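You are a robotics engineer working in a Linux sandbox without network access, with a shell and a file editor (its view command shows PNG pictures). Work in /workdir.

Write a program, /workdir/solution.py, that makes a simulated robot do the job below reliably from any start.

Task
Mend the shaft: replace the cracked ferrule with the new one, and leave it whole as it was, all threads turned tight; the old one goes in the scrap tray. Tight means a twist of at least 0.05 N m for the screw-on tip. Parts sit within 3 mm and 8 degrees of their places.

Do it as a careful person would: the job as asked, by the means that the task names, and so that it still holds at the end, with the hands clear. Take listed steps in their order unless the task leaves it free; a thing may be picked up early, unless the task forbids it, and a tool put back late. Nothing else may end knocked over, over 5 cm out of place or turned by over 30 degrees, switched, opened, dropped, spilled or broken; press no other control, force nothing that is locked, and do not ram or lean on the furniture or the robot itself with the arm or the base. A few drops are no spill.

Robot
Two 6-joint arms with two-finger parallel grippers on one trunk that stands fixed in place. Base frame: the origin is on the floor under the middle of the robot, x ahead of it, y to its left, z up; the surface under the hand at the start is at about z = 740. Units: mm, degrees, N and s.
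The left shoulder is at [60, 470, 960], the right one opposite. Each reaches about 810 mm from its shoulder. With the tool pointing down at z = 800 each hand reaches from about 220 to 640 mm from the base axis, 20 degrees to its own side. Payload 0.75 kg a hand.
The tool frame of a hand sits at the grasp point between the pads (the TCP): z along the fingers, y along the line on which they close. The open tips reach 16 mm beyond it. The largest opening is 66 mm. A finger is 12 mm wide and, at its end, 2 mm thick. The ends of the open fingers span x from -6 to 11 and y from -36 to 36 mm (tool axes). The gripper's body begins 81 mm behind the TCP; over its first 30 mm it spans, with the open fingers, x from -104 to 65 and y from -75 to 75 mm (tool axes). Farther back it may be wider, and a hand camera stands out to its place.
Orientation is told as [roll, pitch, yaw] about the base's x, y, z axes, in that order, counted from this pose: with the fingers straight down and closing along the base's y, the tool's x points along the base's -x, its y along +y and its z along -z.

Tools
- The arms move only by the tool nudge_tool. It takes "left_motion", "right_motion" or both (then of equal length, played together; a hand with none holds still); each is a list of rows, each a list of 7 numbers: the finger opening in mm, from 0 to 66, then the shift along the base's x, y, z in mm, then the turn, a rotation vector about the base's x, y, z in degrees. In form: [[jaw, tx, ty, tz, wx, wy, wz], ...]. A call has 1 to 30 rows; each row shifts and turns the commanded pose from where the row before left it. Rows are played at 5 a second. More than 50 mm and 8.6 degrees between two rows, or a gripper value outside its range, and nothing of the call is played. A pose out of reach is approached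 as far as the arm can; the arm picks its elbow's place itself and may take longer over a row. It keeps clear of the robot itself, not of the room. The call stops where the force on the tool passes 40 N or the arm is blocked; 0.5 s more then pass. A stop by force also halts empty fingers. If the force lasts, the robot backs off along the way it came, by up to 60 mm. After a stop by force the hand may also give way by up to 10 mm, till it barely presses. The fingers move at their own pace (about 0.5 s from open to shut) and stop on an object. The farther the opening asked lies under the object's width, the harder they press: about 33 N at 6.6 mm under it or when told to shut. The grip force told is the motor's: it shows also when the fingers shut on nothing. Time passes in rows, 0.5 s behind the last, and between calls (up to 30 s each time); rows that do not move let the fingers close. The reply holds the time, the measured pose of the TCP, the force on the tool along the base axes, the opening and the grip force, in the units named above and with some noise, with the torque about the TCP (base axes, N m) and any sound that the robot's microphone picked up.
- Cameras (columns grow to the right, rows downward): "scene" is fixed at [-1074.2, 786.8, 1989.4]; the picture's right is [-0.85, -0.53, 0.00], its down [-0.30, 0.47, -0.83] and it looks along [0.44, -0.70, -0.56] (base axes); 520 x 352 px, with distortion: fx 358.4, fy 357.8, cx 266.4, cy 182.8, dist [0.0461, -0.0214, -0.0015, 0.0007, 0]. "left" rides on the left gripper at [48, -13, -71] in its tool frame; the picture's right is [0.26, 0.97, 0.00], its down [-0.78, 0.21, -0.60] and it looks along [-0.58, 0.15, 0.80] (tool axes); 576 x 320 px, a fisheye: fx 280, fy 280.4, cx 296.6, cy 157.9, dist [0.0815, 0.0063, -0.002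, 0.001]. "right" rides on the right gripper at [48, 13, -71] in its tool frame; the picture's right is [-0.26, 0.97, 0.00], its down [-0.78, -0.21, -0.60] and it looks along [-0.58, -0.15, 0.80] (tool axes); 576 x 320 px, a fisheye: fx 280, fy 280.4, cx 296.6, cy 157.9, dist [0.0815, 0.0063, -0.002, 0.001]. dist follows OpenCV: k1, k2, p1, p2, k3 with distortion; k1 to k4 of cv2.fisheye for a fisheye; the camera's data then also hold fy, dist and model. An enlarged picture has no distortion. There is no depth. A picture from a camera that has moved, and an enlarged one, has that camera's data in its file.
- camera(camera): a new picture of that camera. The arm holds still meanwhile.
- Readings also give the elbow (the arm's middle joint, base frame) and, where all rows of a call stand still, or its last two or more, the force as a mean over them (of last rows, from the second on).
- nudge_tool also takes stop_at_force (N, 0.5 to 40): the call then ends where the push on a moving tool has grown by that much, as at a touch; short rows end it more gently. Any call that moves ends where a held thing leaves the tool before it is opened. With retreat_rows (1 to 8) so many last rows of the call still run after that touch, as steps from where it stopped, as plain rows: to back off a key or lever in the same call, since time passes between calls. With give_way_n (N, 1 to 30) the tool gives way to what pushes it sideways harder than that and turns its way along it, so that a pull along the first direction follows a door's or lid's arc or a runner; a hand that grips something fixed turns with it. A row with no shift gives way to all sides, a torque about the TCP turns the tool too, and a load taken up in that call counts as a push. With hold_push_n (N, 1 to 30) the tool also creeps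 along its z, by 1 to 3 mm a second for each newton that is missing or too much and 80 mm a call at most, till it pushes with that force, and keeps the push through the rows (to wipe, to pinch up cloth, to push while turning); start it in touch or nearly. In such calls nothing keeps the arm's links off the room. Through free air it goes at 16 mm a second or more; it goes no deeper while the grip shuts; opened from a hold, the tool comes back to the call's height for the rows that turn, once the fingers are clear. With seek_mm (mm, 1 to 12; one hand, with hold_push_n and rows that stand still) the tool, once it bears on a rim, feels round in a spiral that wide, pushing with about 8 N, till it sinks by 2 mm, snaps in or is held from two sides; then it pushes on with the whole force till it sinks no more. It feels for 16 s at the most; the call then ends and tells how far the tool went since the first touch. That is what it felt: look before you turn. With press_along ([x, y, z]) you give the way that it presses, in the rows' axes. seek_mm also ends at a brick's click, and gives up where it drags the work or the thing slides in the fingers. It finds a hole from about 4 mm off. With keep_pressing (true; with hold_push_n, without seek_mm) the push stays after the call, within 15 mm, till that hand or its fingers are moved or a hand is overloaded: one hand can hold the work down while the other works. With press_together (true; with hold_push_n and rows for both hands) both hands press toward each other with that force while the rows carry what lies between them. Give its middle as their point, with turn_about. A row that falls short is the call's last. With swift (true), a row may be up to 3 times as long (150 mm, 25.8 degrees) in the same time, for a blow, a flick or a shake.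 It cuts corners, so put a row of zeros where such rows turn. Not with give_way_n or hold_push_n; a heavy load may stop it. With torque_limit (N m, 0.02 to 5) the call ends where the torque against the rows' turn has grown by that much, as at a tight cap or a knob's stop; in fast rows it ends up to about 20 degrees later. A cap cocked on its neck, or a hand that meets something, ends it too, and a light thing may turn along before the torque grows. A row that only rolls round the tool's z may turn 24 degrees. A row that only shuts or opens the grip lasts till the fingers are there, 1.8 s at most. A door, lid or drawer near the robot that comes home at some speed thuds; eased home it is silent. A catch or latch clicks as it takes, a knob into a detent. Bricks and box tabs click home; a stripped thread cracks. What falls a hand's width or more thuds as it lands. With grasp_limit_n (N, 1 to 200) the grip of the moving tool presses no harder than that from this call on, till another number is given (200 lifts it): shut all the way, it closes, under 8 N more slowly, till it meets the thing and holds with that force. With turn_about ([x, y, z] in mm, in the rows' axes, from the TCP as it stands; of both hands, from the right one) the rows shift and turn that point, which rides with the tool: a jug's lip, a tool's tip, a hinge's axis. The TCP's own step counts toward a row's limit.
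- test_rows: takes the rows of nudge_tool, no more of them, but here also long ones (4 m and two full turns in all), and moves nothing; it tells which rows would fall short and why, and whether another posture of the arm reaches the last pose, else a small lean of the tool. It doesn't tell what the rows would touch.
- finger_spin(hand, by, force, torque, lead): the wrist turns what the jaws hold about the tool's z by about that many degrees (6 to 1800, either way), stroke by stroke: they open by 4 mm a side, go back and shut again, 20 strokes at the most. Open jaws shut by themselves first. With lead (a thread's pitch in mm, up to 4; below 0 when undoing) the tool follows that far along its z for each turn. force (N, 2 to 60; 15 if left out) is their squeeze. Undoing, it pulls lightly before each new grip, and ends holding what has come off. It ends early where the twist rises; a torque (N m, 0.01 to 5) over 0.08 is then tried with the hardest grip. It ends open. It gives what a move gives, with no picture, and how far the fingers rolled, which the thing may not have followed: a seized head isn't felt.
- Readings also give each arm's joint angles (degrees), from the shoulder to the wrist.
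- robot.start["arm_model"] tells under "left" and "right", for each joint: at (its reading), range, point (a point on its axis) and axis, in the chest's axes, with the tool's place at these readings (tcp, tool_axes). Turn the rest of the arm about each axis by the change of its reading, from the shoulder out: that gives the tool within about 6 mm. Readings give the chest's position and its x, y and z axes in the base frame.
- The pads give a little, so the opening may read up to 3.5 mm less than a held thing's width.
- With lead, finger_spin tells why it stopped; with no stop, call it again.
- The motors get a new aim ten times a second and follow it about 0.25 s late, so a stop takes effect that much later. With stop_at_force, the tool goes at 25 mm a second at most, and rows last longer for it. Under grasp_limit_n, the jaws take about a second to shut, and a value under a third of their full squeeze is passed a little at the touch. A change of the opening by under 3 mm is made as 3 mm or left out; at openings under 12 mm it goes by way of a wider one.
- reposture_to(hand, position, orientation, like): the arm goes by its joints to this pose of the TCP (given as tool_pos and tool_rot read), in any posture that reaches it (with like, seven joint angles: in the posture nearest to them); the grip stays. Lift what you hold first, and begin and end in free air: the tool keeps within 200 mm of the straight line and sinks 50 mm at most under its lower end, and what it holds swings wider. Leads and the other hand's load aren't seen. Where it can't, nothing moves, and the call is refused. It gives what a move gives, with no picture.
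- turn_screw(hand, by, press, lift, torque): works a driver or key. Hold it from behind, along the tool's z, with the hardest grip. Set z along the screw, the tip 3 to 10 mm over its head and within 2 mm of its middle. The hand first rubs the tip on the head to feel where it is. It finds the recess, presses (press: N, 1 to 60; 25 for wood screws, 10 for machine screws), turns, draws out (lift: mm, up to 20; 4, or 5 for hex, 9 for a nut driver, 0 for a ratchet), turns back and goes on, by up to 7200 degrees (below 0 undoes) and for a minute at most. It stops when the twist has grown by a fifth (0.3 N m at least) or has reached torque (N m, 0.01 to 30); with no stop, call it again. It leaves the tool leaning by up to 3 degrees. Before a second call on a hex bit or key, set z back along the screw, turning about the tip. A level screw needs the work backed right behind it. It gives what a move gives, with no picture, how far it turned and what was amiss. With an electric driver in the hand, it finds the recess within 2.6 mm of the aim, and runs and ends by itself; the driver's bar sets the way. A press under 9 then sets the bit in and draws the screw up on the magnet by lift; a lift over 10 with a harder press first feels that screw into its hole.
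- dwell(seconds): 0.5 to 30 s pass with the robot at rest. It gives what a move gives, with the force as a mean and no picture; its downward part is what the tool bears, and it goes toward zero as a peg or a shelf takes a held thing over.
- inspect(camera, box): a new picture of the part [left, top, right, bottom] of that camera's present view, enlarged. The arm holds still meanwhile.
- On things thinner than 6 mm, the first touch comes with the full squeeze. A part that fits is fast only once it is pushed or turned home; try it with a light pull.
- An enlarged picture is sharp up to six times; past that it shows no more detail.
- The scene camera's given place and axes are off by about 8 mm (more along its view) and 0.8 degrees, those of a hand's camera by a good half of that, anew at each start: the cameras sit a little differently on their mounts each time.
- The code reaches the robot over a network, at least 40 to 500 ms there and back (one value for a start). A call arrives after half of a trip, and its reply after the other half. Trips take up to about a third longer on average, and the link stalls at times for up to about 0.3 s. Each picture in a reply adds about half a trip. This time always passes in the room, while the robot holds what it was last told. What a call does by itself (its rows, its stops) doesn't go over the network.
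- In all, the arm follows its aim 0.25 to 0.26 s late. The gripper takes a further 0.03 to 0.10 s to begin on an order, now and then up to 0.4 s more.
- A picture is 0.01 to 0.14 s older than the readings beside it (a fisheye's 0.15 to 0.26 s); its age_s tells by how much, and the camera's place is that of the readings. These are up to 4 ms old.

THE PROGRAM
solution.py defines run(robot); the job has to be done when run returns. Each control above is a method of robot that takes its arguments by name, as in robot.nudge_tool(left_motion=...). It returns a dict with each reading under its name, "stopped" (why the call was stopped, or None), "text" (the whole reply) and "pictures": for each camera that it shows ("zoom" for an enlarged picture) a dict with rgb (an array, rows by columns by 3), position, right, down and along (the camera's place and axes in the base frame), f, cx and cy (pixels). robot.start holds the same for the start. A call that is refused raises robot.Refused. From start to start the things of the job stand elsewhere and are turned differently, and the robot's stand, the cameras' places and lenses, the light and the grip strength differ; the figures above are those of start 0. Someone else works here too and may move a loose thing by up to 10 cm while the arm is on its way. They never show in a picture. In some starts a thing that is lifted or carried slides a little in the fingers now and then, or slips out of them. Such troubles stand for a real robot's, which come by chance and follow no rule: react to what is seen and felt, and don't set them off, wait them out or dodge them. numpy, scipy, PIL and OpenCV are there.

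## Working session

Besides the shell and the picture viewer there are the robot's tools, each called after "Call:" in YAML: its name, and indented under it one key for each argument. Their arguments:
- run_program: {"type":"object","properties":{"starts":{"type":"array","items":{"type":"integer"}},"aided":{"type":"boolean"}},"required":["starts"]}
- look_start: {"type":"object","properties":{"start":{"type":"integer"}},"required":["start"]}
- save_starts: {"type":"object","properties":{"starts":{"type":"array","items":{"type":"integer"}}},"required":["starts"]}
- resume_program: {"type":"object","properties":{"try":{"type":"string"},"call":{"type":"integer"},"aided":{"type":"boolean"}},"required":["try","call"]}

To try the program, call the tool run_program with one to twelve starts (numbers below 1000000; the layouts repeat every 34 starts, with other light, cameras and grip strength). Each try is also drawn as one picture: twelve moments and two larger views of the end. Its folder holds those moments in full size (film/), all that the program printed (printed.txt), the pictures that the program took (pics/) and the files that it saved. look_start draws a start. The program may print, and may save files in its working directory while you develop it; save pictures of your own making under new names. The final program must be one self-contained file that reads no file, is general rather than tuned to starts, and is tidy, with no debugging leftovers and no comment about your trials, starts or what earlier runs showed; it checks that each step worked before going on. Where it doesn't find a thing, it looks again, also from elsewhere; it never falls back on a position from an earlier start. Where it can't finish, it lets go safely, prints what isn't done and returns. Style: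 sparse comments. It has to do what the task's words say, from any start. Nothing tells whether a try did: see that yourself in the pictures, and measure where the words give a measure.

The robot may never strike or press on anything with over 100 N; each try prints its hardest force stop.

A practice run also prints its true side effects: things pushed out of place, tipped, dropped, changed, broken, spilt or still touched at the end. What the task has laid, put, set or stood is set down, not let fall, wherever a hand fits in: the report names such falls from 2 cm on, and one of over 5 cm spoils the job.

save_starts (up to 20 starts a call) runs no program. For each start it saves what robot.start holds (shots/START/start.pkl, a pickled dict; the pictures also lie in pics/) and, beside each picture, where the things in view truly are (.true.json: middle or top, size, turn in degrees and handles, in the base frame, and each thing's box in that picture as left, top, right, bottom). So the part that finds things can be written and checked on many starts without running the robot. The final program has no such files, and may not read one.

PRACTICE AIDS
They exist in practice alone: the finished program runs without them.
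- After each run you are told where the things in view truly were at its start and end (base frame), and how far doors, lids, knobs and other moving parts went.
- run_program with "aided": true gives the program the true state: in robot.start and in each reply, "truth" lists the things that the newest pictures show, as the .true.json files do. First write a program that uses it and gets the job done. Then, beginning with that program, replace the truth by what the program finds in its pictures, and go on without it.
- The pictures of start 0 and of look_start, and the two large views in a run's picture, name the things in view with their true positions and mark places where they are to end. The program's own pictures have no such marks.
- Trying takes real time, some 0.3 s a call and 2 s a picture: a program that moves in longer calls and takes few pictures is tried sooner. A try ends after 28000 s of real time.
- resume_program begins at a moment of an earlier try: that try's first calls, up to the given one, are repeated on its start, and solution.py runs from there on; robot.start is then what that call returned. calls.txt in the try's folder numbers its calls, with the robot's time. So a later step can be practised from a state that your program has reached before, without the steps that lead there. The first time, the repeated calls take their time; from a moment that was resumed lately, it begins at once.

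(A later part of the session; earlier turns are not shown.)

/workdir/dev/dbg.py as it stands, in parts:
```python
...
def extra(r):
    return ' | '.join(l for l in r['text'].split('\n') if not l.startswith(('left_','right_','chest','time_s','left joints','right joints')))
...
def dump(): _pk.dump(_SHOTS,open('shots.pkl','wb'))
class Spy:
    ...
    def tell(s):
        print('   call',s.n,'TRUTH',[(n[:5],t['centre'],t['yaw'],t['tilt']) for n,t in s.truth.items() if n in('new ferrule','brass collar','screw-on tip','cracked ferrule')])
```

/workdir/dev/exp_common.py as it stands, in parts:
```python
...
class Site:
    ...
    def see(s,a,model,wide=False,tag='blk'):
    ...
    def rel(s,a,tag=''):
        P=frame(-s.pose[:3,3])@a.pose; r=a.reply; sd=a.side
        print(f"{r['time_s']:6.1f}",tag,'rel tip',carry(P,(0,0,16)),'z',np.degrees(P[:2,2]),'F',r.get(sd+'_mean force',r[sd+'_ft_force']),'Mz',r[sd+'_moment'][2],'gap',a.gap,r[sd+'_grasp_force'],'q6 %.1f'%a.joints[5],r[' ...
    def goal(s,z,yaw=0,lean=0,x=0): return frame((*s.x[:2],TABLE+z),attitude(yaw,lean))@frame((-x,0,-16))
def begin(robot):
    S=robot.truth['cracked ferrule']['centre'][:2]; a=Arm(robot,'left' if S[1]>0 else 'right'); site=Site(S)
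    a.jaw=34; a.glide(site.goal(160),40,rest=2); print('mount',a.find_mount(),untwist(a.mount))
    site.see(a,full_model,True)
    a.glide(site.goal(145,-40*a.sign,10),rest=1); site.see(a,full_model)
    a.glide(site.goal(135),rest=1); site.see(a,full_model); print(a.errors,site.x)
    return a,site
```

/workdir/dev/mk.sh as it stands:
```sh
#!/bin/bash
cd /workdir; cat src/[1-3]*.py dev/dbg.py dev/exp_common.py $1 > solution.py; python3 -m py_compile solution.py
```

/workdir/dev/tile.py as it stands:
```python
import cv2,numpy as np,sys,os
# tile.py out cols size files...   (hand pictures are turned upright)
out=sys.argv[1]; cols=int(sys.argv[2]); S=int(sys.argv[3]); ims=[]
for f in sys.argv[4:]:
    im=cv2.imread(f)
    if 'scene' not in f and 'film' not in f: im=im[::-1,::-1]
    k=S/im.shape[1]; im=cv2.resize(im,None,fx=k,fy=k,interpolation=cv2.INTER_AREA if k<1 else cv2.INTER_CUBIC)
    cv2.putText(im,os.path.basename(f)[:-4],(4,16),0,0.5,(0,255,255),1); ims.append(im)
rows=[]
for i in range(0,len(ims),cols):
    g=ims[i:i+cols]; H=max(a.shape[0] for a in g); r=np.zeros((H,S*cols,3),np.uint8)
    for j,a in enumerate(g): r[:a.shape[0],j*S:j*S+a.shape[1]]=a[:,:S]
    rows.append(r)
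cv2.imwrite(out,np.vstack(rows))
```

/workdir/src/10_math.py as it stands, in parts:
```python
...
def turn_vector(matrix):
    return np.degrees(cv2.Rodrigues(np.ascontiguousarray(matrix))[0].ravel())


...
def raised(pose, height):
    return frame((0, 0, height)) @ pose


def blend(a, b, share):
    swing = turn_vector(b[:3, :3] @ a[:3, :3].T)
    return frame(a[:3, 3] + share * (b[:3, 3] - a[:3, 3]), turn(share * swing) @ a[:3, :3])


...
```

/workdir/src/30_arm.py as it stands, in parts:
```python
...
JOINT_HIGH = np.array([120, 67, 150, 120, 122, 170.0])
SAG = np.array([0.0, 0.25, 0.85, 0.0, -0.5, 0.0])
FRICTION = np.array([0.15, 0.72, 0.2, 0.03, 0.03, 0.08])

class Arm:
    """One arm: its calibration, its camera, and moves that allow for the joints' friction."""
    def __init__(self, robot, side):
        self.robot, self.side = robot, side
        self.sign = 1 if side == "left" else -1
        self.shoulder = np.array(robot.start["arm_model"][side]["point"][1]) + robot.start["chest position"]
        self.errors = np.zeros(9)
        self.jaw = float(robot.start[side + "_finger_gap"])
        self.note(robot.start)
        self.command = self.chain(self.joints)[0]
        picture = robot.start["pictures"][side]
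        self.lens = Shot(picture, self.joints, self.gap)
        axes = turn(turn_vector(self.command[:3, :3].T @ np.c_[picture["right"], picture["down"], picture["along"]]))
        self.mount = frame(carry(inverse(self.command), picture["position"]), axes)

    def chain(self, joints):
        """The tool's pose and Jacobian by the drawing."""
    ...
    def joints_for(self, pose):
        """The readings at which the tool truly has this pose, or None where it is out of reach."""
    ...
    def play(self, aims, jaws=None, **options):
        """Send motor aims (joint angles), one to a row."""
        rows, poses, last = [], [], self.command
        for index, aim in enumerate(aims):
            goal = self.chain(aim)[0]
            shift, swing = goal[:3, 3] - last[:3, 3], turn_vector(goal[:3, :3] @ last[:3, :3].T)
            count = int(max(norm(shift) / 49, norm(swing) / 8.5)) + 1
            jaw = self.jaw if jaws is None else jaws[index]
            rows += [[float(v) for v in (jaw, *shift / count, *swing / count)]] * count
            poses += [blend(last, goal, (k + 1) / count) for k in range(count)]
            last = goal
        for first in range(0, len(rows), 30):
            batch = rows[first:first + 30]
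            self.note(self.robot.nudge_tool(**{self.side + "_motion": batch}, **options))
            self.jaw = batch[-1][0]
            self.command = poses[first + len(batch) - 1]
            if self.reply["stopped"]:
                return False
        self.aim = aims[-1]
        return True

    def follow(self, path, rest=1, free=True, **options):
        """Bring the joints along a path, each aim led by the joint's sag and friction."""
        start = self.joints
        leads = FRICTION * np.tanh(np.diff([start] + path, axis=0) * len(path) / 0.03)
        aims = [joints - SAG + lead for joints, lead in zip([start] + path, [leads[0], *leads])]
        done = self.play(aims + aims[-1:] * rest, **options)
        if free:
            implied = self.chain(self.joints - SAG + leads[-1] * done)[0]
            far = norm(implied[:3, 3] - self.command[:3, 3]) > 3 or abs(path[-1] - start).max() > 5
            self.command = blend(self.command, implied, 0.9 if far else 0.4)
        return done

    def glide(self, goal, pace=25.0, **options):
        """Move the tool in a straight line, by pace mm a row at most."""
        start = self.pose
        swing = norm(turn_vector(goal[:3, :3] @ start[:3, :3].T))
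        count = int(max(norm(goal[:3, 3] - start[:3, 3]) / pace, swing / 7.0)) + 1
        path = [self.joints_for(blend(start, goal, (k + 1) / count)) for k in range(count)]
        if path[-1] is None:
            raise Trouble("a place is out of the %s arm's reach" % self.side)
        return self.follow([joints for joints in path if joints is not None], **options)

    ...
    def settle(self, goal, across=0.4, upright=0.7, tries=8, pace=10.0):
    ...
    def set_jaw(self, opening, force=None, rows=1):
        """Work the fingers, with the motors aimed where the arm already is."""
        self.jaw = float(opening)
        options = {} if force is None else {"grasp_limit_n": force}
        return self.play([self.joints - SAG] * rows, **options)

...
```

Call:
run_program:
  starts: [6]
  aided: true

```text
start 6: the program ran to its end; ended at 36 s after 24 calls; force stops 0; side effects: none; picture: runs/012_start6/film.png
truly, at the start (base frame, mm): new ferrule middle [374.0, 100.0, 750.0], turned 44.0 degrees; screw-on tip middle [428.0, 105.0, 854.0], turned -90.0 degrees; cracked ferrule middle [428.0, 105.0, 830.0], turned -90.0 degrees; scrap top [343.0, -21.0, 744.0], turned -83.0 degrees; tip parts board middle [354.0, 242.0, 747.0], turned -90.0 degrees; scrap tray middle [343.0, -21.0, 752.0], turned -83.0 degrees; ferrule leaflet middle [687.0, 118.0, 873.0], turned -106.0 degrees; green tip tin middle [388.0, 500.0, 749.0], turned -90.0 degrees
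truly, at the end (base frame, mm): new ferrule middle [374.0, 100.0, 750.0], turned 44.0 degrees; brass collar middle [428.0, 105.0, 844.0], turned -90.0 degrees; screw-on tip middle [428.0, 105.0, 854.0], turned 136.0 degrees; cracked ferrule middle [428.0, 105.0, 830.0], turned -90.0 degrees; scrap top [343.0, -21.0, 744.0], turned -83.0 degrees; scrap tray middle [343.0, -21.0, 752.0], turned -83.0 degrees; tip parts board middle [354.0, 242.0, 747.0], turned -90.0 degrees; ferrule leaflet middle [687.0, 118.0, 873.0], turned -106.0 degrees; green tip tin middle [388.0, 500.0, 749.0], turned -90.0 degrees
mount True [ 42.4  -12.6  -65.62 -31.29 -23.93  71.82]
   see 0.95 innov [ 2.45  6.96 -0.39  3.03  0.01 -3.05]
   see 0.94 innov [ 0.21  0.64 -0.05  0.09 -0.31  0.03]
   see 0.97 innov [-0.19 -0.3   0.08  0.17  0.05 -0.  ]
[-0.    0.14 -0.44  2.19 -1.78  1.79  0.   -0.   -0.65] [430.68  97.76  -0.82]
yaw -162.0 43.324654666236995
   see 0.89 innov [ 0.17 -0.04 -0.14 -0.29  0.41 -0.04]
  19.4 at rel tip [ -0.57   0.82 109.11] z [-0.06  0.  ] F [-0.9, 1.1, 0.3] Mz 0.0 gap 22.0 0.0 q6 -119.4  
  20.2 shut rel tip [ -0.9   -0.32 109.42] z [-0.12 -0.06] F [0.4, -0.8, -0.2] Mz 0.02 gap 12.4 13.9 q6 -119.4  
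  26.6 rolled rel tip [  0.11   0.48 110.39] z [-1.83  0.67] F [0.4, 1.2, -0.4] Mz -0.02 gap 12.2 15.3 q6 117.2  
   see 0.85 innov [-0.07  0.56  0.44 -0.27  0.15  0.2 ]
   call 17 TRUTH [('new f', [374.0, 100.0, 750.0], 44.0, 0), ('screw', [428.0, 105.0, 854.0], 136.0, 0), ('crack', [428.0, 105.0, 830.0], -90.0, 0), ('brass', [428.0, 105.0, 844.0], -90.0, 0)]
  28.7 pulled rel tip [  0.26   0.22 113.84] z [-3.18  1.15] F [-0.94, 1.23, -12.01] Mz 0.02 gap 12.2 15.8 q6 117.1  
  30.0 pulled2 rel tip [  1.76  -0.36 121.35] z [-4.41  1.32] F [-1.2, 0.4, -1.2] Mz -0.01 gap 0.0 5.1 q6 116.9 stopped in row 5 (left hand): the held thing left the tool; the commanded pose is now the measured one stopped in row 5 (left hand): the held thing left the tool; the commanded pose is now the measured one
   see 0.85 innov [-0.39  0.13  0.66 -0.42 -0.    0.02]
   call 20 TRUTH [('new f', [374.0, 100.0, 750.0], 44.0, 0), ('screw', [428.0, 105.0, 854.0], 136.0, 0), ('crack', [428.0, 105.0, 830.0], -90.0, 0), ('brass', [428.0, 105.0, 844.0], -90.0, 0)]
  32.7 up rel tip [  1.79  -1.08 135.04] z [-5.54  1.75] F [-2.0, 3.7, -0.2] Mz -0.02 gap 0.0 4.9 q6 116.9  
   see 0.85 innov [ 0.05  0.19 -0.08 -0.09 -0.16  0.04]
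   call 22 TRUTH [('new f', [374.0, 100.0, 750.0], 44.0, 0), ('screw', [428.0, 105.0, 854.0], 136.0, 0), ('crack', [428.0, 105.0, 830.0], -90.0, 0), ('brass', [428.0, 105.0, 844.0], -90.0, 0)]
  35.5 up rel tip [  1.82  -1.72 150.1 ] z [-6.79  2.02] F [-3.2, 2.4, -0.8] Mz 0.02 gap 0.0 4.9 q6 116.9  
   see 0.8 innov [-0.11  0.03 -0.29  0.19 -0.19  0.09]
   call 24 TRUTH [('new f', [374.0, 100.0, 750.0], 44.0, 0), ('screw', [428.0, 105.0, 854.0], 136.0, 0), ('crack', [428.0, 105.0, 830.0], -90.0, 0), ('brass', [428.0, 105.0, 844.0], -90.0, 0)]
```

```bash
cd /workdir && python3 - <<'E'
import pickle
for s in range(34):
    d=pickle.load(open(f'shots/{s}/start.pkl','rb'))
    print(s,d['left_tool_pos'],d['left_tool_rot'],d['right_tool_pos'],d['right_tool_rot'])
E
cat > dev/exp4.py <<'E'
def run(robot):
    def p(t,r): print(t,r['time_s'],r['left_tool_pos'],r['left_tool_rot'],r['left_joint angles'],extra(r))
    def n(rows,**o): return robot.nudge_tool(left_motion=rows,**o)
    p('start',robot.start)
    for w in(-1,-1,1,1,1,-1): p('roll',n([[66,0,0,0,0,0,-22.5*w]]*4+[[66,0,0,0,0,0,0]]*2))
    for i in range(4):
        p('up',n([[66,0,0,5,0,0,0]]*2)); p('dn',n([[66,0,0,-5,0,0,0]]*2))
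    print(robot.test_rows(left_motion=[[66,0,0,0,0,0,0],[66,1000,0,0,0,0,0]])['text'])
    p('repo',robot.reposture_to(hand='left',position=[400,200,950],orientation=[0,0,0]))
    p('dwell',robot.dwell(seconds=2))
    for w in(-1,-1,1,1,1,-1): p('roll',n([[66,0,0,0,0,0,-22.5*w]]*4+[[66,0,0,0,0,0,0]]*2))
    for i in range(4):
        p('up',n([[66,0,0,5,0,0,0]]*2)); p('dn',n([[66,0,0,-5,0,0,0]]*2))
    for i in range(4):
        p('repo',robot.reposture_to(hand='left',position=[400+i*.5,200,950],orientation=[0,0,0]))
E
dev/mk.sh dev/exp4.py
```

```text
0 [327.8, 130.7, 1008.2] [0.7, 0.6, -0.2] [277.6, -79.6, 1049.0] [-0.8, 0.4, 0.2]
1 [306.0, 177.6, 1098.2] [0.6, 0.4, -0.2] [282.3, -58.4, 1053.4] [-0.8, 0.4, 0.2]
2 [337.2, 103.0, 1008.4] [0.7, 0.5, -0.3] [295.9, -192.9, 1088.7] [-0.5, 0.5, 0.2]
3 [311.3, 167.3, 1098.4] [0.6, 0.5, -0.2] [339.2, -95.1, 1043.3] [-0.8, 0.6, 0.2]
4 [338.1, 99.7, 1008.1] [0.8, 0.5, -0.3] [374.7, -182.8, 1008.9] [-0.4, 0.7, 0.1]
5 [373.9, 185.1, 1009.2] [0.5, 0.6, -0.2] [330.4, -121.6, 1008.5] [-0.7, 0.6, 0.3]
6 [364.9, 203.1, 1009.2] [0.6, 0.6, -0.1] [277.9, -77.6, 1076.3] [-0.8, 0.4, 0.2]
7 [281.3, 215.2, 1136.0] [0.6, 0.5, -0.1] [285.4, -46.2, 1070.1] [-0.7, 0.5, 0.3]
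8 [287.1, 23.8, 1036.6] [0.9, 0.5, -0.3] [318.9, -270.3, 1131.5] [-0.4, 0.6, 0.0]
9 [347.0, 60.2, 1006.9] [0.8, 0.6, -0.3] [338.1, -246.1, 1087.6] [-0.4, 0.4, 0.2]
10 [352.6, 224.5, 1075.4] [0.7, 0.6, -0.1] [273.0, -92.6, 1076.0] [-0.8, 0.5, 0.2]
11 [262.2, 122.7, 1092.5] [0.8, 0.4, -0.2] [270.2, -102.4, 1076.9] [-0.8, 0.4, 0.1]
12 [369.4, 193.5, 1029.7] [0.5, 0.5, 0.0] [335.4, -108.2, 1007.5] [-0.8, 0.6, 0.3]
13 [259.3, 128.4, 1098.9] [0.8, 0.5, -0.3] [326.2, -133.9, 1009.0] [-0.6, 0.5, 0.2]
14 [332.4, 118.5, 1008.8] [0.6, 0.4, -0.2] [366.8, -198.8, 1036.5] [-0.6, 0.6, 0.3]
15 [327.8, 130.9, 1008.3] [0.7, 0.5, -0.1] [263.6, -117.9, 1080.2] [-0.7, 0.4, 0.2]
16 [291.6, 200.4, 1099.8] [0.6, 0.5, -0.1] [286.5, -38.2, 1074.7] [-0.8, 0.4, 0.3]
17 [329.4, 125.7, 1008.8] [0.6, 0.6, -0.2] [304.4, -179.0, 1080.7] [-0.6, 0.6, 0.1]
18 [325.4, 136.4, 1008.8] [0.7, 0.6, -0.2] [365.5, -200.9, 1009.0] [-0.6, 0.7, 0.2]
19 [352.9, 274.9, 1100.6] [0.6, 0.7, -0.1] [284.0, -50.5, 1076.8] [-0.7, 0.4, 0.3]
20 [394.1, 287.3, 1044.6] [0.4, 0.7, -0.1] [283.4, -56.1, 1079.0] [-0.7, 0.5, 0.3]
21 [367.6, 197.8, 1033.2] [0.6, 0.7, -0.2] [271.2, -99.3, 1074.9] [-0.7, 0.5, 0.2]
22 [362.2, 206.9, 1009.1] [0.5, 0.7, -0.1] [326.0, -132.4, 1008.1] [-0.7, 0.8, 0.2]
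23 [287.2, 28.5, 1047.5] [0.9, 0.4, -0.2] [371.1, -397.7, 1042.6] [-0.1, 0.7, 0.1]
24 [305.5, 179.0, 1094.0] [0.7, 0.5, -0.1] [272.7, -93.0, 1055.2] [-0.8, 0.4, 0.2]
25 [286.9, 28.9, 1046.1] [0.9, 0.4, -0.3] [387.6, -316.6, 1097.2] [-0.4, 0.6, 0.2]
26 [314.2, 161.2, 1091.3] [0.6, 0.7, -0.2] [275.6, -84.5, 1051.1] [-0.8, 0.5, 0.2]
27 [362.0, 207.9, 1040.2] [0.7, 0.7, -0.2] [338.4, -99.3, 1030.4] [-0.7, 0.5, 0.1]
28 [376.3, 179.6, 1008.7] [0.5, 0.7, -0.2] [330.7, -123.3, 1032.0] [-0.7, 0.6, 0.2]
29 [335.3, 109.4, 1008.1] [0.7, 0.6, -0.3] [274.2, -90.5, 1078.1] [-0.7, 0.4, 0.1]
30 [332.9, 117.7, 1008.8] [0.7, 0.5, -0.2] [314.7, -159.6, 1049.2] [-0.7, 0.5, 0.2]
31 [372.5, 188.4, 1008.5] [0.6, 0.6, -0.3] [279.2, -72.1, 1079.8] [-0.8, 0.5, 0.2]
32 [326.0, 135.8, 1039.8] [0.7, 0.5, -0.2] [318.4, -152.2, 1031.1] [-0.7, 0.5, 0.1]
33 [332.9, 117.6, 1008.5] [0.6, 0.5, -0.1] [304.1, -180.5, 1115.2] [-0.6, 0.5, 0.1]
```

Call:
run_program:
  starts: [6]
  aided: true

```text
start 6: the program ran to its end; ended at 45 s after 35 calls; force stops 0; side effects: none; picture: runs/013_start6/film.png
truly, at the start (base frame, mm): new ferrule middle [374.0, 100.0, 750.0], turned 44.0 degrees; screw-on tip middle [428.0, 105.0, 854.0], turned -90.0 degrees; cracked ferrule middle [428.0, 105.0, 830.0], turned -90.0 degrees; scrap top [343.0, -21.0, 744.0], turned -83.0 degrees; tip parts board middle [354.0, 242.0, 747.0], turned -90.0 degrees; scrap tray middle [343.0, -21.0, 752.0], turned -83.0 degrees; ferrule leaflet middle [687.0, 118.0, 873.0], turned -106.0 degrees; green tip tin middle [388.0, 500.0, 749.0], turned -90.0 degrees
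truly, at the end (base frame, mm): new ferrule middle [374.0, 100.0, 750.0], turned 44.0 degrees; screw-on tip middle [428.0, 105.0, 854.0], turned -90.0 degrees; cracked ferrule middle [428.0, 105.0, 830.0], turned -90.0 degrees; scrap top [343.0, -21.0, 744.0], turned -83.0 degrees; tip parts board middle [354.0, 242.0, 747.0], turned -90.0 degrees; scrap tray middle [343.0, -21.0, 752.0], turned -83.0 degrees; ferrule leaflet middle [687.0, 118.0, 873.0], turned -106.0 degrees; green tip tin middle [388.0, 500.0, 749.0], turned -90.0 degrees
 15.6 [364.9, 205.2, 1014.8] [-0.1, 1.5, -45.6] [41.0, 10.0, 0.0, 85.9, -0.1, 85.6, -4.6] 
dn 16.6 [366.5, 203.8, 1011.7] [0.0, 0.7, -45.6] [41.0, 9.9, 0.0, 86.5, -0.1, 84.2, -4.6] 
up 17.7 [365.1, 205.0, 1015.1] [-0.1, 1.4, -45.6] [41.0, 10.0, 0.0, 85.9, -0.1, 85.6, -4.6] 
dn 18.7 [366.5, 204.2, 1011.0] [0.0, 0.8, -45.6] [41.0, 9.9, 0.0, 86.7, -0.1, 84.2, -4.6] 
left hand would fall short: row 2 (row 2: the arm is stretched; short by 827.0 mm and 0.0 degrees; no clear posture reaches the last pose from here)
repo 20.2 [398.8, 200.2, 947.6] [0.3, 0.4, -0.3] [38.5, 17.2, 0.0, 88.5, 0.0, 74.8, 38.2] 
dwell 22.9 [398.7, 200.5, 946.4] [0.4, 0.5, -0.3] [38.5, 17.4, 0.0, 88.5, 0.0, 74.7, 38.2] 
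roll 24.7 [398.5, 200.4, 945.5] [0.6, -0.4, 89.6] [38.5, 17.5, 0.0, 88.6, 0.1, 74.6, 128.0] 
roll 25.9 [399.1, 199.7, 945.1] [0.1, -0.5, 136.5] [38.5, 17.5, 0.0, 88.6, 0.1, 74.3, 175.0] left hand out of reach, approached as far as the arm can: row 3 (row 3: joint 6 at its end (1 is at the shoulder); short by 0.0 mm and 20.0 degrees)
roll 27.8 [399.5, 201.0, 945.0] [0.6, -0.2, 47.5] [38.5, 17.6, 0.0, 88.6, -0.2, 74.5, 86.0] 
roll 29.6 [399.0, 201.8, 943.5] [0.2, 0.8, -42.4] [38.5, 17.6, 0.0, 88.8, -0.2, 74.4, -3.9] 
roll 31.4 [398.8, 201.6, 943.4] [-0.9, 0.0, -132.6] [38.5, 17.6, 0.0, 88.8, -0.2, 74.4, -94.1] 
roll 33.2 [398.8, 202.1, 943.3] [0.2, 1.0, -43.1] [38.5, 17.6, 0.0, 88.8, -0.3, 74.5, -4.5] 
up 34.3 [397.8, 202.6, 947.1] [0.1, 1.6, -43.1] [38.5, 17.6, 0.0, 88.0, -0.3, 76.0, -4.5] 
dn 35.3 [399.3, 201.5, 944.5] [0.2, 0.8, -43.1] [38.5, 17.6, 0.0, 88.6, -0.3, 74.7, -4.5] 
up 36.4 [397.2, 203.2, 946.3] [0.1, 1.8, -43.1] [38.5, 17.6, 0.0, 88.2, -0.3, 76.0, -4.5] 
dn 37.4 [399.7, 200.9, 945.4] [0.2, 0.7, -43.1] [38.5, 17.6, 0.0, 88.4, -0.3, 74.7, -4.5] 
up 38.4 [397.0, 203.3, 945.9] [0.1, 1.8, -43.1] [38.5, 17.6, 0.0, 88.3, -0.3, 75.9, -4.5] 
dn 39.5 [399.9, 200.9, 945.4] [0.2, 0.7, -43.1] [38.5, 17.6, 0.0, 88.4, -0.3, 74.7, -4.5] 
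up 40.5 [397.1, 202.9, 947.0] [0.1, 1.8, -43.0] [38.5, 17.6, 0.0, 88.1, -0.3, 76.1, -4.5] 
dn 41.5 [399.2, 201.4, 944.3] [0.2, 0.8, -43.0] [38.5, 17.6, 0.0, 88.6, -0.3, 74.6, -4.5] 
repo 42.9 [398.5, 201.0, 944.3] [0.6, 0.7, -0.5] [38.5, 17.6, 0.0, 88.6, 0.0, 74.7, 37.9] 
repo 43.7 [398.5, 201.0, 944.3] [0.6, 0.7, -0.5] [38.5, 17.6, 0.0, 88.6, 0.0, 74.7, 37.9] 
repo 44.5 [398.6, 201.0, 944.3] [0.6, 0.7, -0.5] [38.5, 17.6, 0.0, 88.6, 0.0, 74.7, 37.9] 
repo 45.4 [398.5, 201.0, 944.4] [0.6, 0.8, -0.5] [38.5, 17.6, 0.0, 88.6, 0.1, 74.8, 38.0]
```

```bash
cd /workdir && head -14 runs/013_start6/printed.txt
```

```text
start 0.0 [364.9, 203.1, 1009.2] [0.6, 0.6, -0.1] [41.2, 9.9, 0.0, 87.1, 0.0, 83.9, 41.0] 
roll 1.8 [364.7, 204.1, 1009.0] [0.7, -0.9, 89.8] [41.2, 9.9, 0.0, 87.0, -0.2, 84.1, 131.0] 
roll 3.1 [364.6, 203.9, 1009.0] [-0.1, -1.2, 133.8] [41.2, 9.9, 0.0, 87.0, -0.2, 84.1, 175.0] left hand out of reach, approached as far as the arm can: row 3 (row 3: joint 6 at its end (1 is at the shoulder); short by 2.0 mm and 23.0 degrees)
roll 5.0 [365.4, 205.4, 1009.4] [1.2, -0.1, 44.6] [41.0, 10.0, 0.0, 86.9, -0.1, 84.4, 85.5] 
roll 6.8 [366.3, 205.0, 1009.4] [0.2, 1.0, -45.0] [41.0, 10.0, 0.0, 86.9, -0.3, 84.1, -4.0] 
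roll 8.6 [365.9, 204.5, 1009.4] [-1.0, -0.1, -135.3] [41.0, 10.0, 0.0, 86.9, 0.0, 84.1, -94.4] 
roll 10.4 [366.1, 204.4, 1009.3] [0.0, 0.9, -45.8] [41.0, 10.0, 0.0, 86.9, 0.0, 84.1, -4.9] 
up 11.5 [364.7, 205.5, 1015.0] [-0.1, 1.6, -45.6] [41.0, 10.0, 0.0, 85.8, 0.0, 85.8, -4.7] 
dn 12.5 [366.2, 204.1, 1011.4] [0.0, 0.8, -45.6] [41.0, 10.0, 0.0, 86.5, 0.0, 84.3, -4.7] 
up 13.6 [365.3, 204.9, 1015.7] [-0.1, 1.4, -45.6] [41.0, 10.0, 0.0, 85.7, 0.0, 85.7, -4.7] 
dn 14.6 [366.2, 204.0, 1011.5] [0.0, 0.8, -45.6] [41.0, 10.0, 0.0, 86.6, 0.0, 84.3, -4.7] 
up 15.6 [364.9, 205.2, 1014.8] [-0.1, 1.5, -45.6] [41.0, 10.0, 0.0, 85.9, -0.1, 85.6, -4.6] 
dn 16.6 [366.5, 203.8, 1011.7] [0.0, 0.7, -45.6] [41.0, 9.9, 0.0, 86.5, -0.1, 84.2, -4.6] 
up 17.7 [365.1, 205.0, 1015.1] [-0.1, 1.4, -45.6] [41.0, 10.0, 0.0, 85.9, -0.1, 85.6, -4.6] 
```

```bash
cd /workdir && python3 - <<'E'
s=open('src/30_arm.py').read()
s=s.replace('''SAG = np.array([0.0, 0.25, 0.85, 0.0, -0.5, 0.0])
''','')
s=s.replace('''        self.errors = np.zeros(9)
''','''        self.errors = np.zeros(9)
        self.sag = np.zeros(6)
''')
a=s.index('    def follow('); b=s.index('    def glide(')
s=s[:a]+'''    def follow(self, path, rest=1, free=True, **options):
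        """Bring the joints along a path, each aim led by the joint's sag and friction."""
        start = self.joints
        leads = FRICTION * np.tanh(np.diff([start] + path, axis=0) * len(path) / 0.03)
        aims = [joints - self.sag + lead for joints, lead in zip([start] + path, [leads[0], *leads])]
        done = self.play(aims + aims[-1:] * rest, **options)
        if done and free:
            self.sag += (0.9 if abs(path[-1] - start).max() > 5 else 0.4) * (self.joints - path[-1])
        return done

'''+s[b:]
s=s.replace('self.joints - SAG','self.joints - self.sag')
s=s.replace('''            if self.reply["stopped"]:
''','''            if self.reply["stopped"]:
                self.command, self.sag = self.chain(self.joints)[0], np.zeros(6)
''')
open('src/30_arm.py','w').write(s)
E
cat > dev/exp3.py <<'E'
def roll(a,base,q6,dz0,dz1,**o):
    n=int(abs(q6-a.joints[5])/8.3)+1; aims=[]
    for k,(q,dz) in enumerate(zip(np.linspace(a.joints[5],q6,n+1)[1:],np.linspace(dz0,dz1,n))):
        j=a.joints_for(raised(base,dz)); j[5]=q; aims.append(j-a.sag)
    a.play(aims,**o)
def run(robot):
    robot=Spy(robot)
    try:
        a,site=begin(robot)
        for yaw in np.arange(-180,180,2.):
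            j=a.joints_for(site.goal(110,yaw))
            if j is not None and abs(j[5]+118*a.sign)<1.1: break
        a.jaw=22
        roll(a,a.pose,-118*a.sign,0,0)
        a.glide(site.goal(125,yaw)); site.see(a,full_model)
        for i in range(14):
            a.settle(site.goal(110.5+i*.5,yaw),.7,1,4); site.rel(a,'at'); print(a.sag)
            a.set_jaw(0,20); site.rel(a,'shut')
            base=a.pose
            roll(a,base,118*a.sign,0,.6); site.rel(a,'rolled')
            a.glide(raised(a.pose,2),2,free=False,rest=3); site.rel(a,'pulled'); site.see(a,bare_model); robot.tell()
            if robot.truth['screw-on tip']['centre'][2]>854+(i+1)*.53+1: break
            a.set_jaw(22); site.rel(a,'open')
            roll(a,a.pose,-118*a.sign,0,0); site.rel(a,'back')
        a.glide(raised(a.pose,12),2,free=False); site.rel(a,'up'); site.see(a,bare_model); robot.tell()
        a.glide(raised(a.pose,12),2); site.rel(a,'up'); site.see(a,bare_model); robot.tell()
        print(repr(a.errors),repr(site.x),repr(a.mount))
    finally: dump()
E
dev/mk.sh dev/exp3.py
```

```text
(no output)
```

Call:
run_program:
  starts: [6]
  aided: true

```text
start 6: the program ran to its end; ended at 218 s after 99 calls; force stops 0; side effects: fr tip is still touched; picture: runs/014_start6/film.png
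truly, at the start (base frame, mm): new ferrule middle [374.0, 100.0, 750.0], turned 44.0 degrees; screw-on tip middle [428.0, 105.0, 854.0], turned -90.0 degrees; cracked ferrule middle [428.0, 105.0, 830.0], turned -90.0 degrees; scrap top [343.0, -21.0, 744.0], turned -83.0 degrees; tip parts board middle [354.0, 242.0, 747.0], turned -90.0 degrees; scrap tray middle [343.0, -21.0, 752.0], turned -83.0 degrees; ferrule leaflet middle [687.0, 118.0, 873.0], turned -106.0 degrees; green tip tin middle [388.0, 500.0, 749.0], turned -90.0 degrees
truly, at the end (base frame, mm): new ferrule middle [374.0, 100.0, 750.0], turned 44.0 degrees; brass collar middle [428.0, 105.0, 844.0], turned -90.0 degrees; screw-on tip middle [434.0, 104.0, 886.0], turned 134.0 degrees; cracked ferrule middle [428.0, 105.0, 830.0], turned -90.0 degrees; scrap top [343.0, -21.0, 744.0], turned -83.0 degrees; scrap tray middle [343.0, -21.0, 752.0], turned -83.0 degrees; tip parts board middle [354.0, 242.0, 747.0], turned -90.0 degrees; ferrule leaflet middle [687.0, 118.0, 873.0], turned -106.0 degrees; green tip tin middle [388.0, 500.0, 749.0], turned -90.0 degrees
] z [ 0.   -0.11] F [0.4, -0.3, 0.9] Mz 0.0 gap 12.2 16.7 q6 -119.0  
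 192.1 rolled rel tip [  0.4   -0.17 114.1 ] z [ 2.09 -0.34] F [0.1, -0.1, -0.6] Mz 0.03 gap 12.2 17.0 q6 118.7  
 193.9 pulled rel tip [  0.6   -0.29 114.03] z [ 3.71 -0.45] F [2.74, -3.23, -0.31] Mz -0.02 gap 12.4 16.7 q6 119.8  
   see 0.82 innov [ 0.15 -0.26 -0.11 -0.07  0.03  0.01]
   call 88 TRUTH [('new f', [374.0, 100.0, 750.0], 44.0, 0), ('screw', [428.0, 105.0, 859.0], -105.0, 0), ('crack', [428.0, 105.0, 830.0], -90.0, 0), ('brass', [428.0, 105.0, 844.0], -90.0, 0)]
 195.6 open rel tip [  1.72  -0.23 111.81] z [ 5.25 -0.43] F [3.8, -3.6, -1.1] Mz 0.05 gap 22.4 0.1 q6 121.0  
 202.0 back rel tip [  1.9    0.44 118.11] z [ 5.34 -0.9 ] F [-2.5, 2.9, 0.4] Mz 0.02 gap 22.4 0.0 q6 -117.9  
 203.2 at rel tip [ -0.61   0.28 115.18] z [-0.16 -0.  ] F [-2.3, 3.3, 0.0] Mz 0.02 gap 22.4 0.1 q6 -119.6  
[-0.1   2.48 -1.98  0.4   2.45 -0.18]
 204.1 shut rel tip [ -0.6   -0.16 115.2 ] z [-0.17 -0.13] F [1.1, -1.4, 0.1] Mz 0.01 gap 12.4 16.7 q6 -119.7  
 210.6 rolled rel tip [  0.99   0.19 120.5 ] z [ 2.36 -0.36] F [-2.4, 1.8, 0.0] Mz -0.01 gap 12.2 16.9 q6 119.0  
 212.4 pulled rel tip [  4.55  -1.19 124.29] z [ 4.51 -0.47] F [2.95, -2.64, -0.79] Mz 0.01 gap 12.2 17.2 q6 120.2  
   see 0.84 innov [-0.16 -0.01  0.38 -0.07  0.08  0.04]
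   call 95 TRUTH [('new f', [374.0, 100.0, 750.0], 44.0, 0), ('screw', [432.0, 104.0, 868.0], 133.0, 5), ('crack', [428.0, 105.0, 830.0], -90.0, 0), ('brass', [428.0, 105.0, 844.0], -90.0, 0)]
 215.2 up rel tip [  5.74  -0.91 133.66] z [ 6.33 -0.39] F [0.1, -0.7, -1.4] Mz 0.0 gap 12.2 16.7 q6 121.3  
   see 0.84 innov [-0.03  0.04  0.01 -0.01  0.08  0.01]
   call 97 TRUTH [('new f', [374.0, 100.0, 750.0], 44.0, 0), ('screw', [433.0, 104.0, 877.0], 133.0, 7), ('crack', [428.0, 105.0, 830.0], -90.0, 0), ('brass', [428.0, 105.0, 844.0], -90.0, 0)]
 218.0 up rel tip [  6.44  -0.58 142.91] z [ 8.08 -0.56] F [-0.2, -0.4, -1.7] Mz -0.01 gap 12.2 16.8 q6 122.4  
   see 0.84 innov [-0.04  0.2   0.21 -0.05  0.1   0.04]
   call 99 TRUTH [('new f', [374.0, 100.0, 750.0], 44.0, 0), ('screw', [434.0, 104.0, 886.0], 134.0, 9), ('crack', [428.0, 105.0, 830.0], -90.0, 0), ('brass', [428.0, 105.0, 844.0], -90.0, 0)]
array([-0.  ,  0.25, -0.4 ,  1.9 , -1.95,  2.62,  0.  , -0.  ,  0.19]) array([431.84,  98.5 ,  -0.03]) array([[  0.27,  -0.77,  -0.58,  42.41],
       [  0.96,   0.21,   0.16, -12.61],
       [  0.  ,  -0.6 ,   0.8 , -65.62],
       [  0.  ,   0.  ,   0.  ,   1.  ]])
```

```bash
cd /workdir && grep -v "see " runs/014_start6/printed.txt | sed -e "s/('new f.*('screw/screw/; s/, ('crack.*//" | cut -c1-140 | awk 'NR<28 || NR>50' | head -60; python3 dev/tile.py view/m.png 3 576 $(ls runs/014_start6/v*.jpg | tail -3)
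```

```text
mount True [ 42.41 -12.61 -65.62 -31.3  -23.93  71.82]
[-0.   -0.04 -0.06  2.19 -1.97  1.99 -0.   -0.   -0.35] [429.95  98.47  -0.59]
  18.1 at rel tip [ -0.31   0.23 111.28] z [-0.28  0.09] F [-0.4, 0.2, -1.7] Mz -0.01 gap 22.0 0.1 q6 -119.4  
[-0.08  1.69 -2.06  0.4   2.92 -0.37]
  18.9 shut rel tip [  0.14  -0.21 111.4 ] z [-0.15 -0.04] F [0.6, 0.7, 1.2] Mz -0.02 gap 12.4 15.3 q6 -119.4  
  25.3 rolled rel tip [  0.04  -0.07 111.59] z [ 1.85 -0.32] F [1.0, -1.1, 0.1] Mz 0.02 gap 12.2 16.2 q6 118.7  
  27.2 pulled rel tip [  0.21  -0.22 111.38] z [ 3.12 -0.18] F [0.59, -1.18, -0.23] Mz -0.03 gap 12.4 16.9 q6 119.6  
   call 17 TRUTH [screw', [428.0, 105.0, 854.0], 146.0, 0)
  28.3 open rel tip [  1.9    0.68 105.97] z [4.59 0.07] F [2.6, -2.7, 0.0] Mz 0.01 gap 22.4 0.0 q6 120.5  
  34.7 back rel tip [  2.2    1.9  109.32] z [ 4.82 -0.15] F [-2.6, 4.2, -0.1] Mz -0.02 gap 22.4 0.2 q6 -117.6  
  37.2 at rel tip [  0.61   0.32 110.61] z [0.1  0.08] F [-0.6, 0.3, -2.3] Mz 0.01 gap 22.4 0.1 q6 -119.2  
[-0.1   1.75 -1.65  0.14  2.56 -0.1 ]
  38.5 shut rel tip [  0.69  -0.3  111.83] z [ 0.07 -0.03] F [-0.3, -0.8, 0.6] Mz -0.01 gap 12.2 16.6 q6 -119.2  
  45.0 rolled rel tip [  0.05  -0.46 112.08] z [ 1.84 -0.22] F [-0.4, 0.4, -5.8] Mz 0.0 gap 12.2 17.2 q6 118.7  
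  46.8 pulled rel tip [  0.21  -0.55 112.02] z [ 3.05 -0.26] F [1.47, -1.47, -3.06] Mz 0.01 gap 12.2 16.3 q6 119.2  
   call 25 TRUTH [screw', [428.0, 105.0, 855.0], 19.0, 0)
  47.9 open rel tip [  1.28  -1.67 107.75] z [ 4.46 -0.27] F [3.4, -3.2, 0.1] Mz 0.02 gap 22.4 0.1 q6 120.1  
  54.4 back rel tip [  2.01  -2.3  112.25] z [ 4.45 -0.79] F [-2.4, 1.9, 0.5] Mz 0.0 gap 22.4 0.0 q6 -117.9  
  56.9 at rel tip [  0.16  -0.25 111.87] z [-0.09 -0.06] F [0.3, -0.2, -1.3] Mz 0.02 gap 22.4 0.1 q6 -119.4  
[-0.11  1.81 -1.63 -0.05  2.3  -0.07]
  58.2 shut rel tip [ -0.59  -0.38 112.74] z [-0.36 -0.06] F [-0.5, 0.1, 0.6] Mz 0.0 gap 12.2 16.6 q6 -119.5  
  64.7 rolled rel tip [  0.36   0.62 113.24] z [ 1.17 -0.55] F [-1.9, 1.5, 0.3] Mz -0.02 gap 12.2 16.5 q6 118.2  
  66.5 pulled rel tip [  0.42   0.54 113.16] z [ 2.33 -0.5 ] F [1.68, -1.42, 0.11] Mz 0.02 gap 12.2 16.7 q6 119.0  
   call 33 TRUTH [screw', [428.0, 105.0, 855.0], -104.0, 0)
  68.2 open rel tip [  0.2   -0.13 108.05] z [ 3.41 -0.45] F [3.9, -3.2, -0.5] Mz 0.01 gap 22.2 0.0 q6 119.9  
  74.8 back rel tip [  0.73  -0.98 113.37] z [ 3.45 -1.01] F [-1.2, 1.0, 0.2] Mz 0.0 gap 22.2 0.0 q6 -117.8  
  78.5 at rel tip [ -0.13  -0.5  111.58] z [-0.2  -0.21] F [4.0, -3.6, -0.2] Mz -0.03 gap 22.2 0.0 q6 -119.8  
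 142.3 at rel tip [ -0.17  -0.43 113.41] z [-0.12  0.13] F [-2.9, 4.1, -0.2] Mz -0.01 gap 22.4 0.0 q6 -119.3  
[-0.2   2.15 -1.79  0.19  2.33  0.08]
 143.7 shut rel tip [ -0.58  -0.62 113.6 ] z [-0.19  0.17] F [-0.8, -0.2, -0.5] Mz 0.02 gap 12.2 16.5 q6 -119.3  
 150.1 rolled rel tip [  0.31   0.4  113.9 ] z [ 1.67 -0.21] F [0.7, 0.8, -0.3] Mz 0.02 gap 12.2 16.8 q6 118.4  
 151.9 pulled rel tip [  0.46   0.25 113.88] z [ 2.93 -0.01] F [0.37, 0.15, -1.57] Mz 0.02 gap 12.4 16.9 q6 119.2  
   call 70 TRUTH [screw', [428.0, 105.0, 858.0], 135.0, 0)
 153.1 open rel tip [  0.74  -0.58 108.87] z [4.15 0.11] F [3.3, -3.4, 0.4] Mz 0.03 gap 22.4 0.0 q6 120.2  
 159.5 back rel tip [ -0.12  -1.35 113.98] z [ 4.19 -0.46] F [-2.6, 4.3, 0.2] Mz 0.02 gap 22.4 0.1 q6 -117.7  
 163.2 at rel tip [ -0.    -0.37 114.21] z [ 0.02 -0.03] F [-0.1, -0.6, -0.8] Mz 0.03 gap 22.4 0.1 q6 -119.3  
[-0.11  2.17 -1.94  0.33  2.35  0.01]
 164.6 shut rel tip [ -0.11  -0.26 114.11] z [ 0.02 -0.02] F [1.3, -0.1, 1.1] Mz 0.04 gap 12.2 15.6 q6 -119.3  
 171.0 rolled rel tip [  0.29   0.2  114.78] z [ 2.04 -0.17] F [-1.0, 0.4, 0.0] Mz -0.01 gap 12.2 16.3 q6 118.6  
 172.9 pulled rel tip [  0.4    0.12 114.64] z [3.23 0.21] F [1.47, -1.63, 0.14] Mz 0.01 gap 12.4 16.2 q6 119.6  
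   call 79 TRUTH [screw', [428.0, 105.0, 858.0], 16.0, 0)
 174.0 open rel tip [  1.86   1.37 108.67] z [4.56 0.5 ] F [3.5, -3.5, -0.4] Mz 0.0 gap 22.4 0.0 q6 120.7  
 180.5 back rel tip [  1.96   1.96 112.07] z [4.78 0.13] F [-3.1, 2.4, -0.9] Mz 0.0 gap 22.4 0.1 q6 -117.9  
 184.3 at rel tip [ -0.36  -0.39 113.79] z [-0.12  0.  ] F [3.7, -2.3, 0.0] Mz -0.02 gap 22.4 0.0 q6 -119.2  
[-0.07  2.53 -2.04  0.29  2.36  0.04]
 185.6 shut rel tip [  0.07  -0.61 113.61] z [ 0.   -0.11] F [0.4, -0.3, 0.9] Mz 0.0 gap 12.2 16.7 q6 -119.0  
 192.1 rolled rel tip [  0.4   -0.17 114.1 ] z [ 2.09 -0.34] F [0.1, -0.1, -0.6] Mz 0.03 gap 12.2 17.0 q6 118.7  
 193.9 pulled rel tip [  0.6   -0.29 114.03] z [ 3.71 -0.45] F [2.74, -3.23, -0.31] Mz -0.02 gap 12.4 16.7 q6 119.8  
   call 88 TRUTH [screw', [428.0, 105.0, 859.0], -105.0, 0)
 195.6 open rel tip [  1.72  -0.23 111.81] z [ 5.25 -0.43] F [3.8, -3.6, -1.1] Mz 0.05 gap 22.4 0.1 q6 121.0  
 202.0 back rel tip [  1.9    0.44 118.11] z [ 5.34 -0.9 ] F [-2.5, 2.9, 0.4] Mz 0.02 gap 22.4 0.0 q6 -117.9  
 203.2 at rel tip [ -0.61   0.28 115.18] z [-0.16 -0.  ] F [-2.3, 3.3, 0.0] Mz 0.02 gap 22.4 0.1 q6 -119.6  
[-0.1   2.48 -1.98  0.4   2.45 -0.18]
 204.1 shut rel tip [ -0.6   -0.16 115.2 ] z [-0.17 -0.13] F [1.1, -1.4, 0.1] Mz 0.01 gap 12.4 16.7 q6 -119.7  
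 210.6 rolled rel tip [  0.99   0.19 120.5 ] z [ 2.36 -0.36] F [-2.4, 1.8, 0.0] Mz -0.01 gap 12.2 16.9 q6 119.0  
 212.4 pulled rel tip [  4.55  -1.19 124.29] z [ 4.51 -0.47] F [2.95, -2.64, -0.79] Mz 0.01 gap 12.2 17.2 q6 120.2  
   call 95 TRUTH [screw', [432.0, 104.0, 868.0], 133.0, 5)
 215.2 up rel tip [  5.74  -0.91 133.66] z [ 6.33 -0.39] F [0.1, -0.7, -1.4] Mz 0.0 gap 12.2 16.7 q6 121.3  
   call 97 TRUTH [screw', [433.0, 104.0, 877.0], 133.0, 7)
 218.0 up rel tip [  6.44  -0.58 142.91] z [ 8.08 -0.56] F [-0.2, -0.4, -1.7] Mz -0.01 gap 12.2 16.8 q6 122.4  
```

View /workdir/view/m.png

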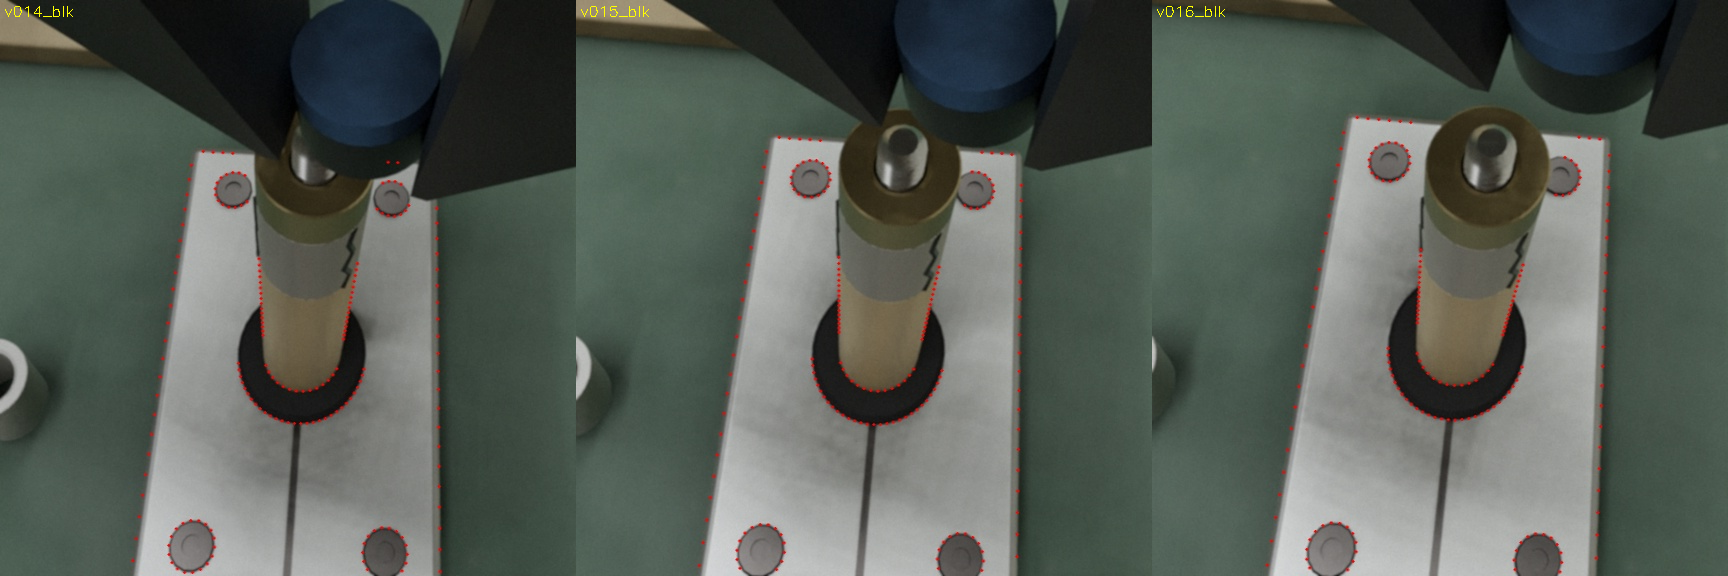

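```bash
cd /workdir && head -c 2500 runs/014_start6/calls.txt; cat > dev/exp4.py <<'E'
def run(robot):
    a=Arm(robot,'left'); site=Site([428,105])
    def p(t):
        m=a.chain(a.joints)[0]; print(t,a.reply['time_s'],'meas-cmd',m[:3,3]-a.command[:3,3],turn_vector(m[:3,:3]@a.command[:3,:3].T),a.joints-a.aim,extra(a.reply))
    def go(g,n):
        s=a.command; j=[a.joints_for(blend(s,g,(k+1)/n)) for k in range(n)]; a.play(j+j[-1:]*2)
    def roll(d):
        n=int(abs(d)/8.3)+1; a.play([a.aim+np.r_[0,0,0,0,0,d*(k+1)/n] for k in range(n)]); p('roll')
    home=a.command.copy()
    go(site.goal(160),4); p('go')
    for i in range(3):
        go(site.goal(145,-40,10),7); p('lean'); go(site.goal(160),7); p('back')
    roll(-160); roll(160)
    for i in range(3):
        go(site.goal(130),20); p('dn'); go(site.goal(160),3); p('up')
    go(site.goal(160,30,3),3); p('tilt'); roll(-160); roll(160); roll(-160); roll(160)
    go(home,8); p('home')
E
dev/mk.sh dev/exp4.py
```

```text
1 2.0 s nudge_tool
2 2.1 s inspect
3 2.4 s inspect
4 5.1 s nudge_tool
5 5.2 s inspect
6 7.6 s nudge_tool
7 7.7 s inspect
8 12.5 s nudge_tool
9 13.7 s nudge_tool
10 13.8 s inspect
11 15.6 s nudge_tool
12 16.8 s nudge_tool
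13 18.1 s nudge_tool
14 18.9 s nudge_tool
15 25.3 s nudge_tool
16 27.2 s nudge_tool
17 27.3 s inspect
18 28.3 s nudge_tool
19 34.7 s nudge_tool
20 36.0 s nudge_tool
21 37.2 s nudge_tool
22 38.5 s nudge_tool
23 45.0 s nudge_tool
24 46.8 s nudge_tool
25 46.9 s inspect
26 47.9 s nudge_tool
27 54.4 s nudge_tool
28 55.7 s nudge_tool
29 56.9 s nudge_tool
30 58.2 s nudge_tool
31 64.7 s nudge_tool
32 66.5 s nudge_tool
33 66.7 s inspect
34 68.2 s nudge_tool
35 74.8 s nudge_tool
36 76.0 s nudge_tool
37 77.3 s nudge_tool
38 78.5 s nudge_tool
39 79.9 s nudge_tool
40 86.3 s nudge_tool
41 88.2 s nudge_tool
42 88.3 s inspect
43 89.9 s nudge_tool
44 96.3 s nudge_tool
45 97.6 s nudge_tool
46 98.8 s nudge_tool
47 100.0 s nudge_tool
48 101.3 s nudge_tool
49 102.1 s nudge_tool
50 108.5 s nudge_tool
51 110.4 s nudge_tool
52 110.5 s inspect
53 111.5 s nudge_tool
54 117.9 s nudge_tool
55 119.2 s nudge_tool
56 120.4 s nudge_tool
57 121.6 s nudge_tool
58 122.9 s nudge_tool
59 123.7 s nudge_tool
60 130.1 s nudge_tool
61 132.0 s nudge_tool
62 132.1 s inspect
63 133.3 s nudge_tool
64 139.8 s nudge_tool
65 141.1 s nudge_tool
66 142.3 s nudge_tool
67 143.7 s nudge_tool
68 150.1 s nudge_tool
69 151.9 s nudge_tool
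70 152.1 s inspect
71 153.1 s nudge_tool
72 159.5 s nudge_tool
73 160.8 s nudge_tool
74 162.0 s nudge_tool
75 163.2 s nudge_tool
76 164.6 s nudge_tool
77 171.0 s nudge_tool
78 172.9 s nudge_tool
79 173.0 s inspect
80 174.0 s nudge_tool
81 180.5 s nudge_tool
82 181.8 s nudge_tool
83 183.0 s nudge_tool
84 184.3 s nudge_tool
85 185.6 s nudge_tool
86 192.1 s nudge_tool
87 193.9 s nudge_tool
88 194.0 s inspect
89 195.6 s nudge_tool
90 202.0 s nudge_tool
91 203.2 s nudge_tool
92 204.1 s nudge_tool
93 210.6 s nudge_tool
94 212.4 s nudge_tool
95 212.6 s inspect
96 215.2 s nudge_tool
97 215.3 s inspect
98 218.0 s nudge_tool
99 218.1 s inspect
```

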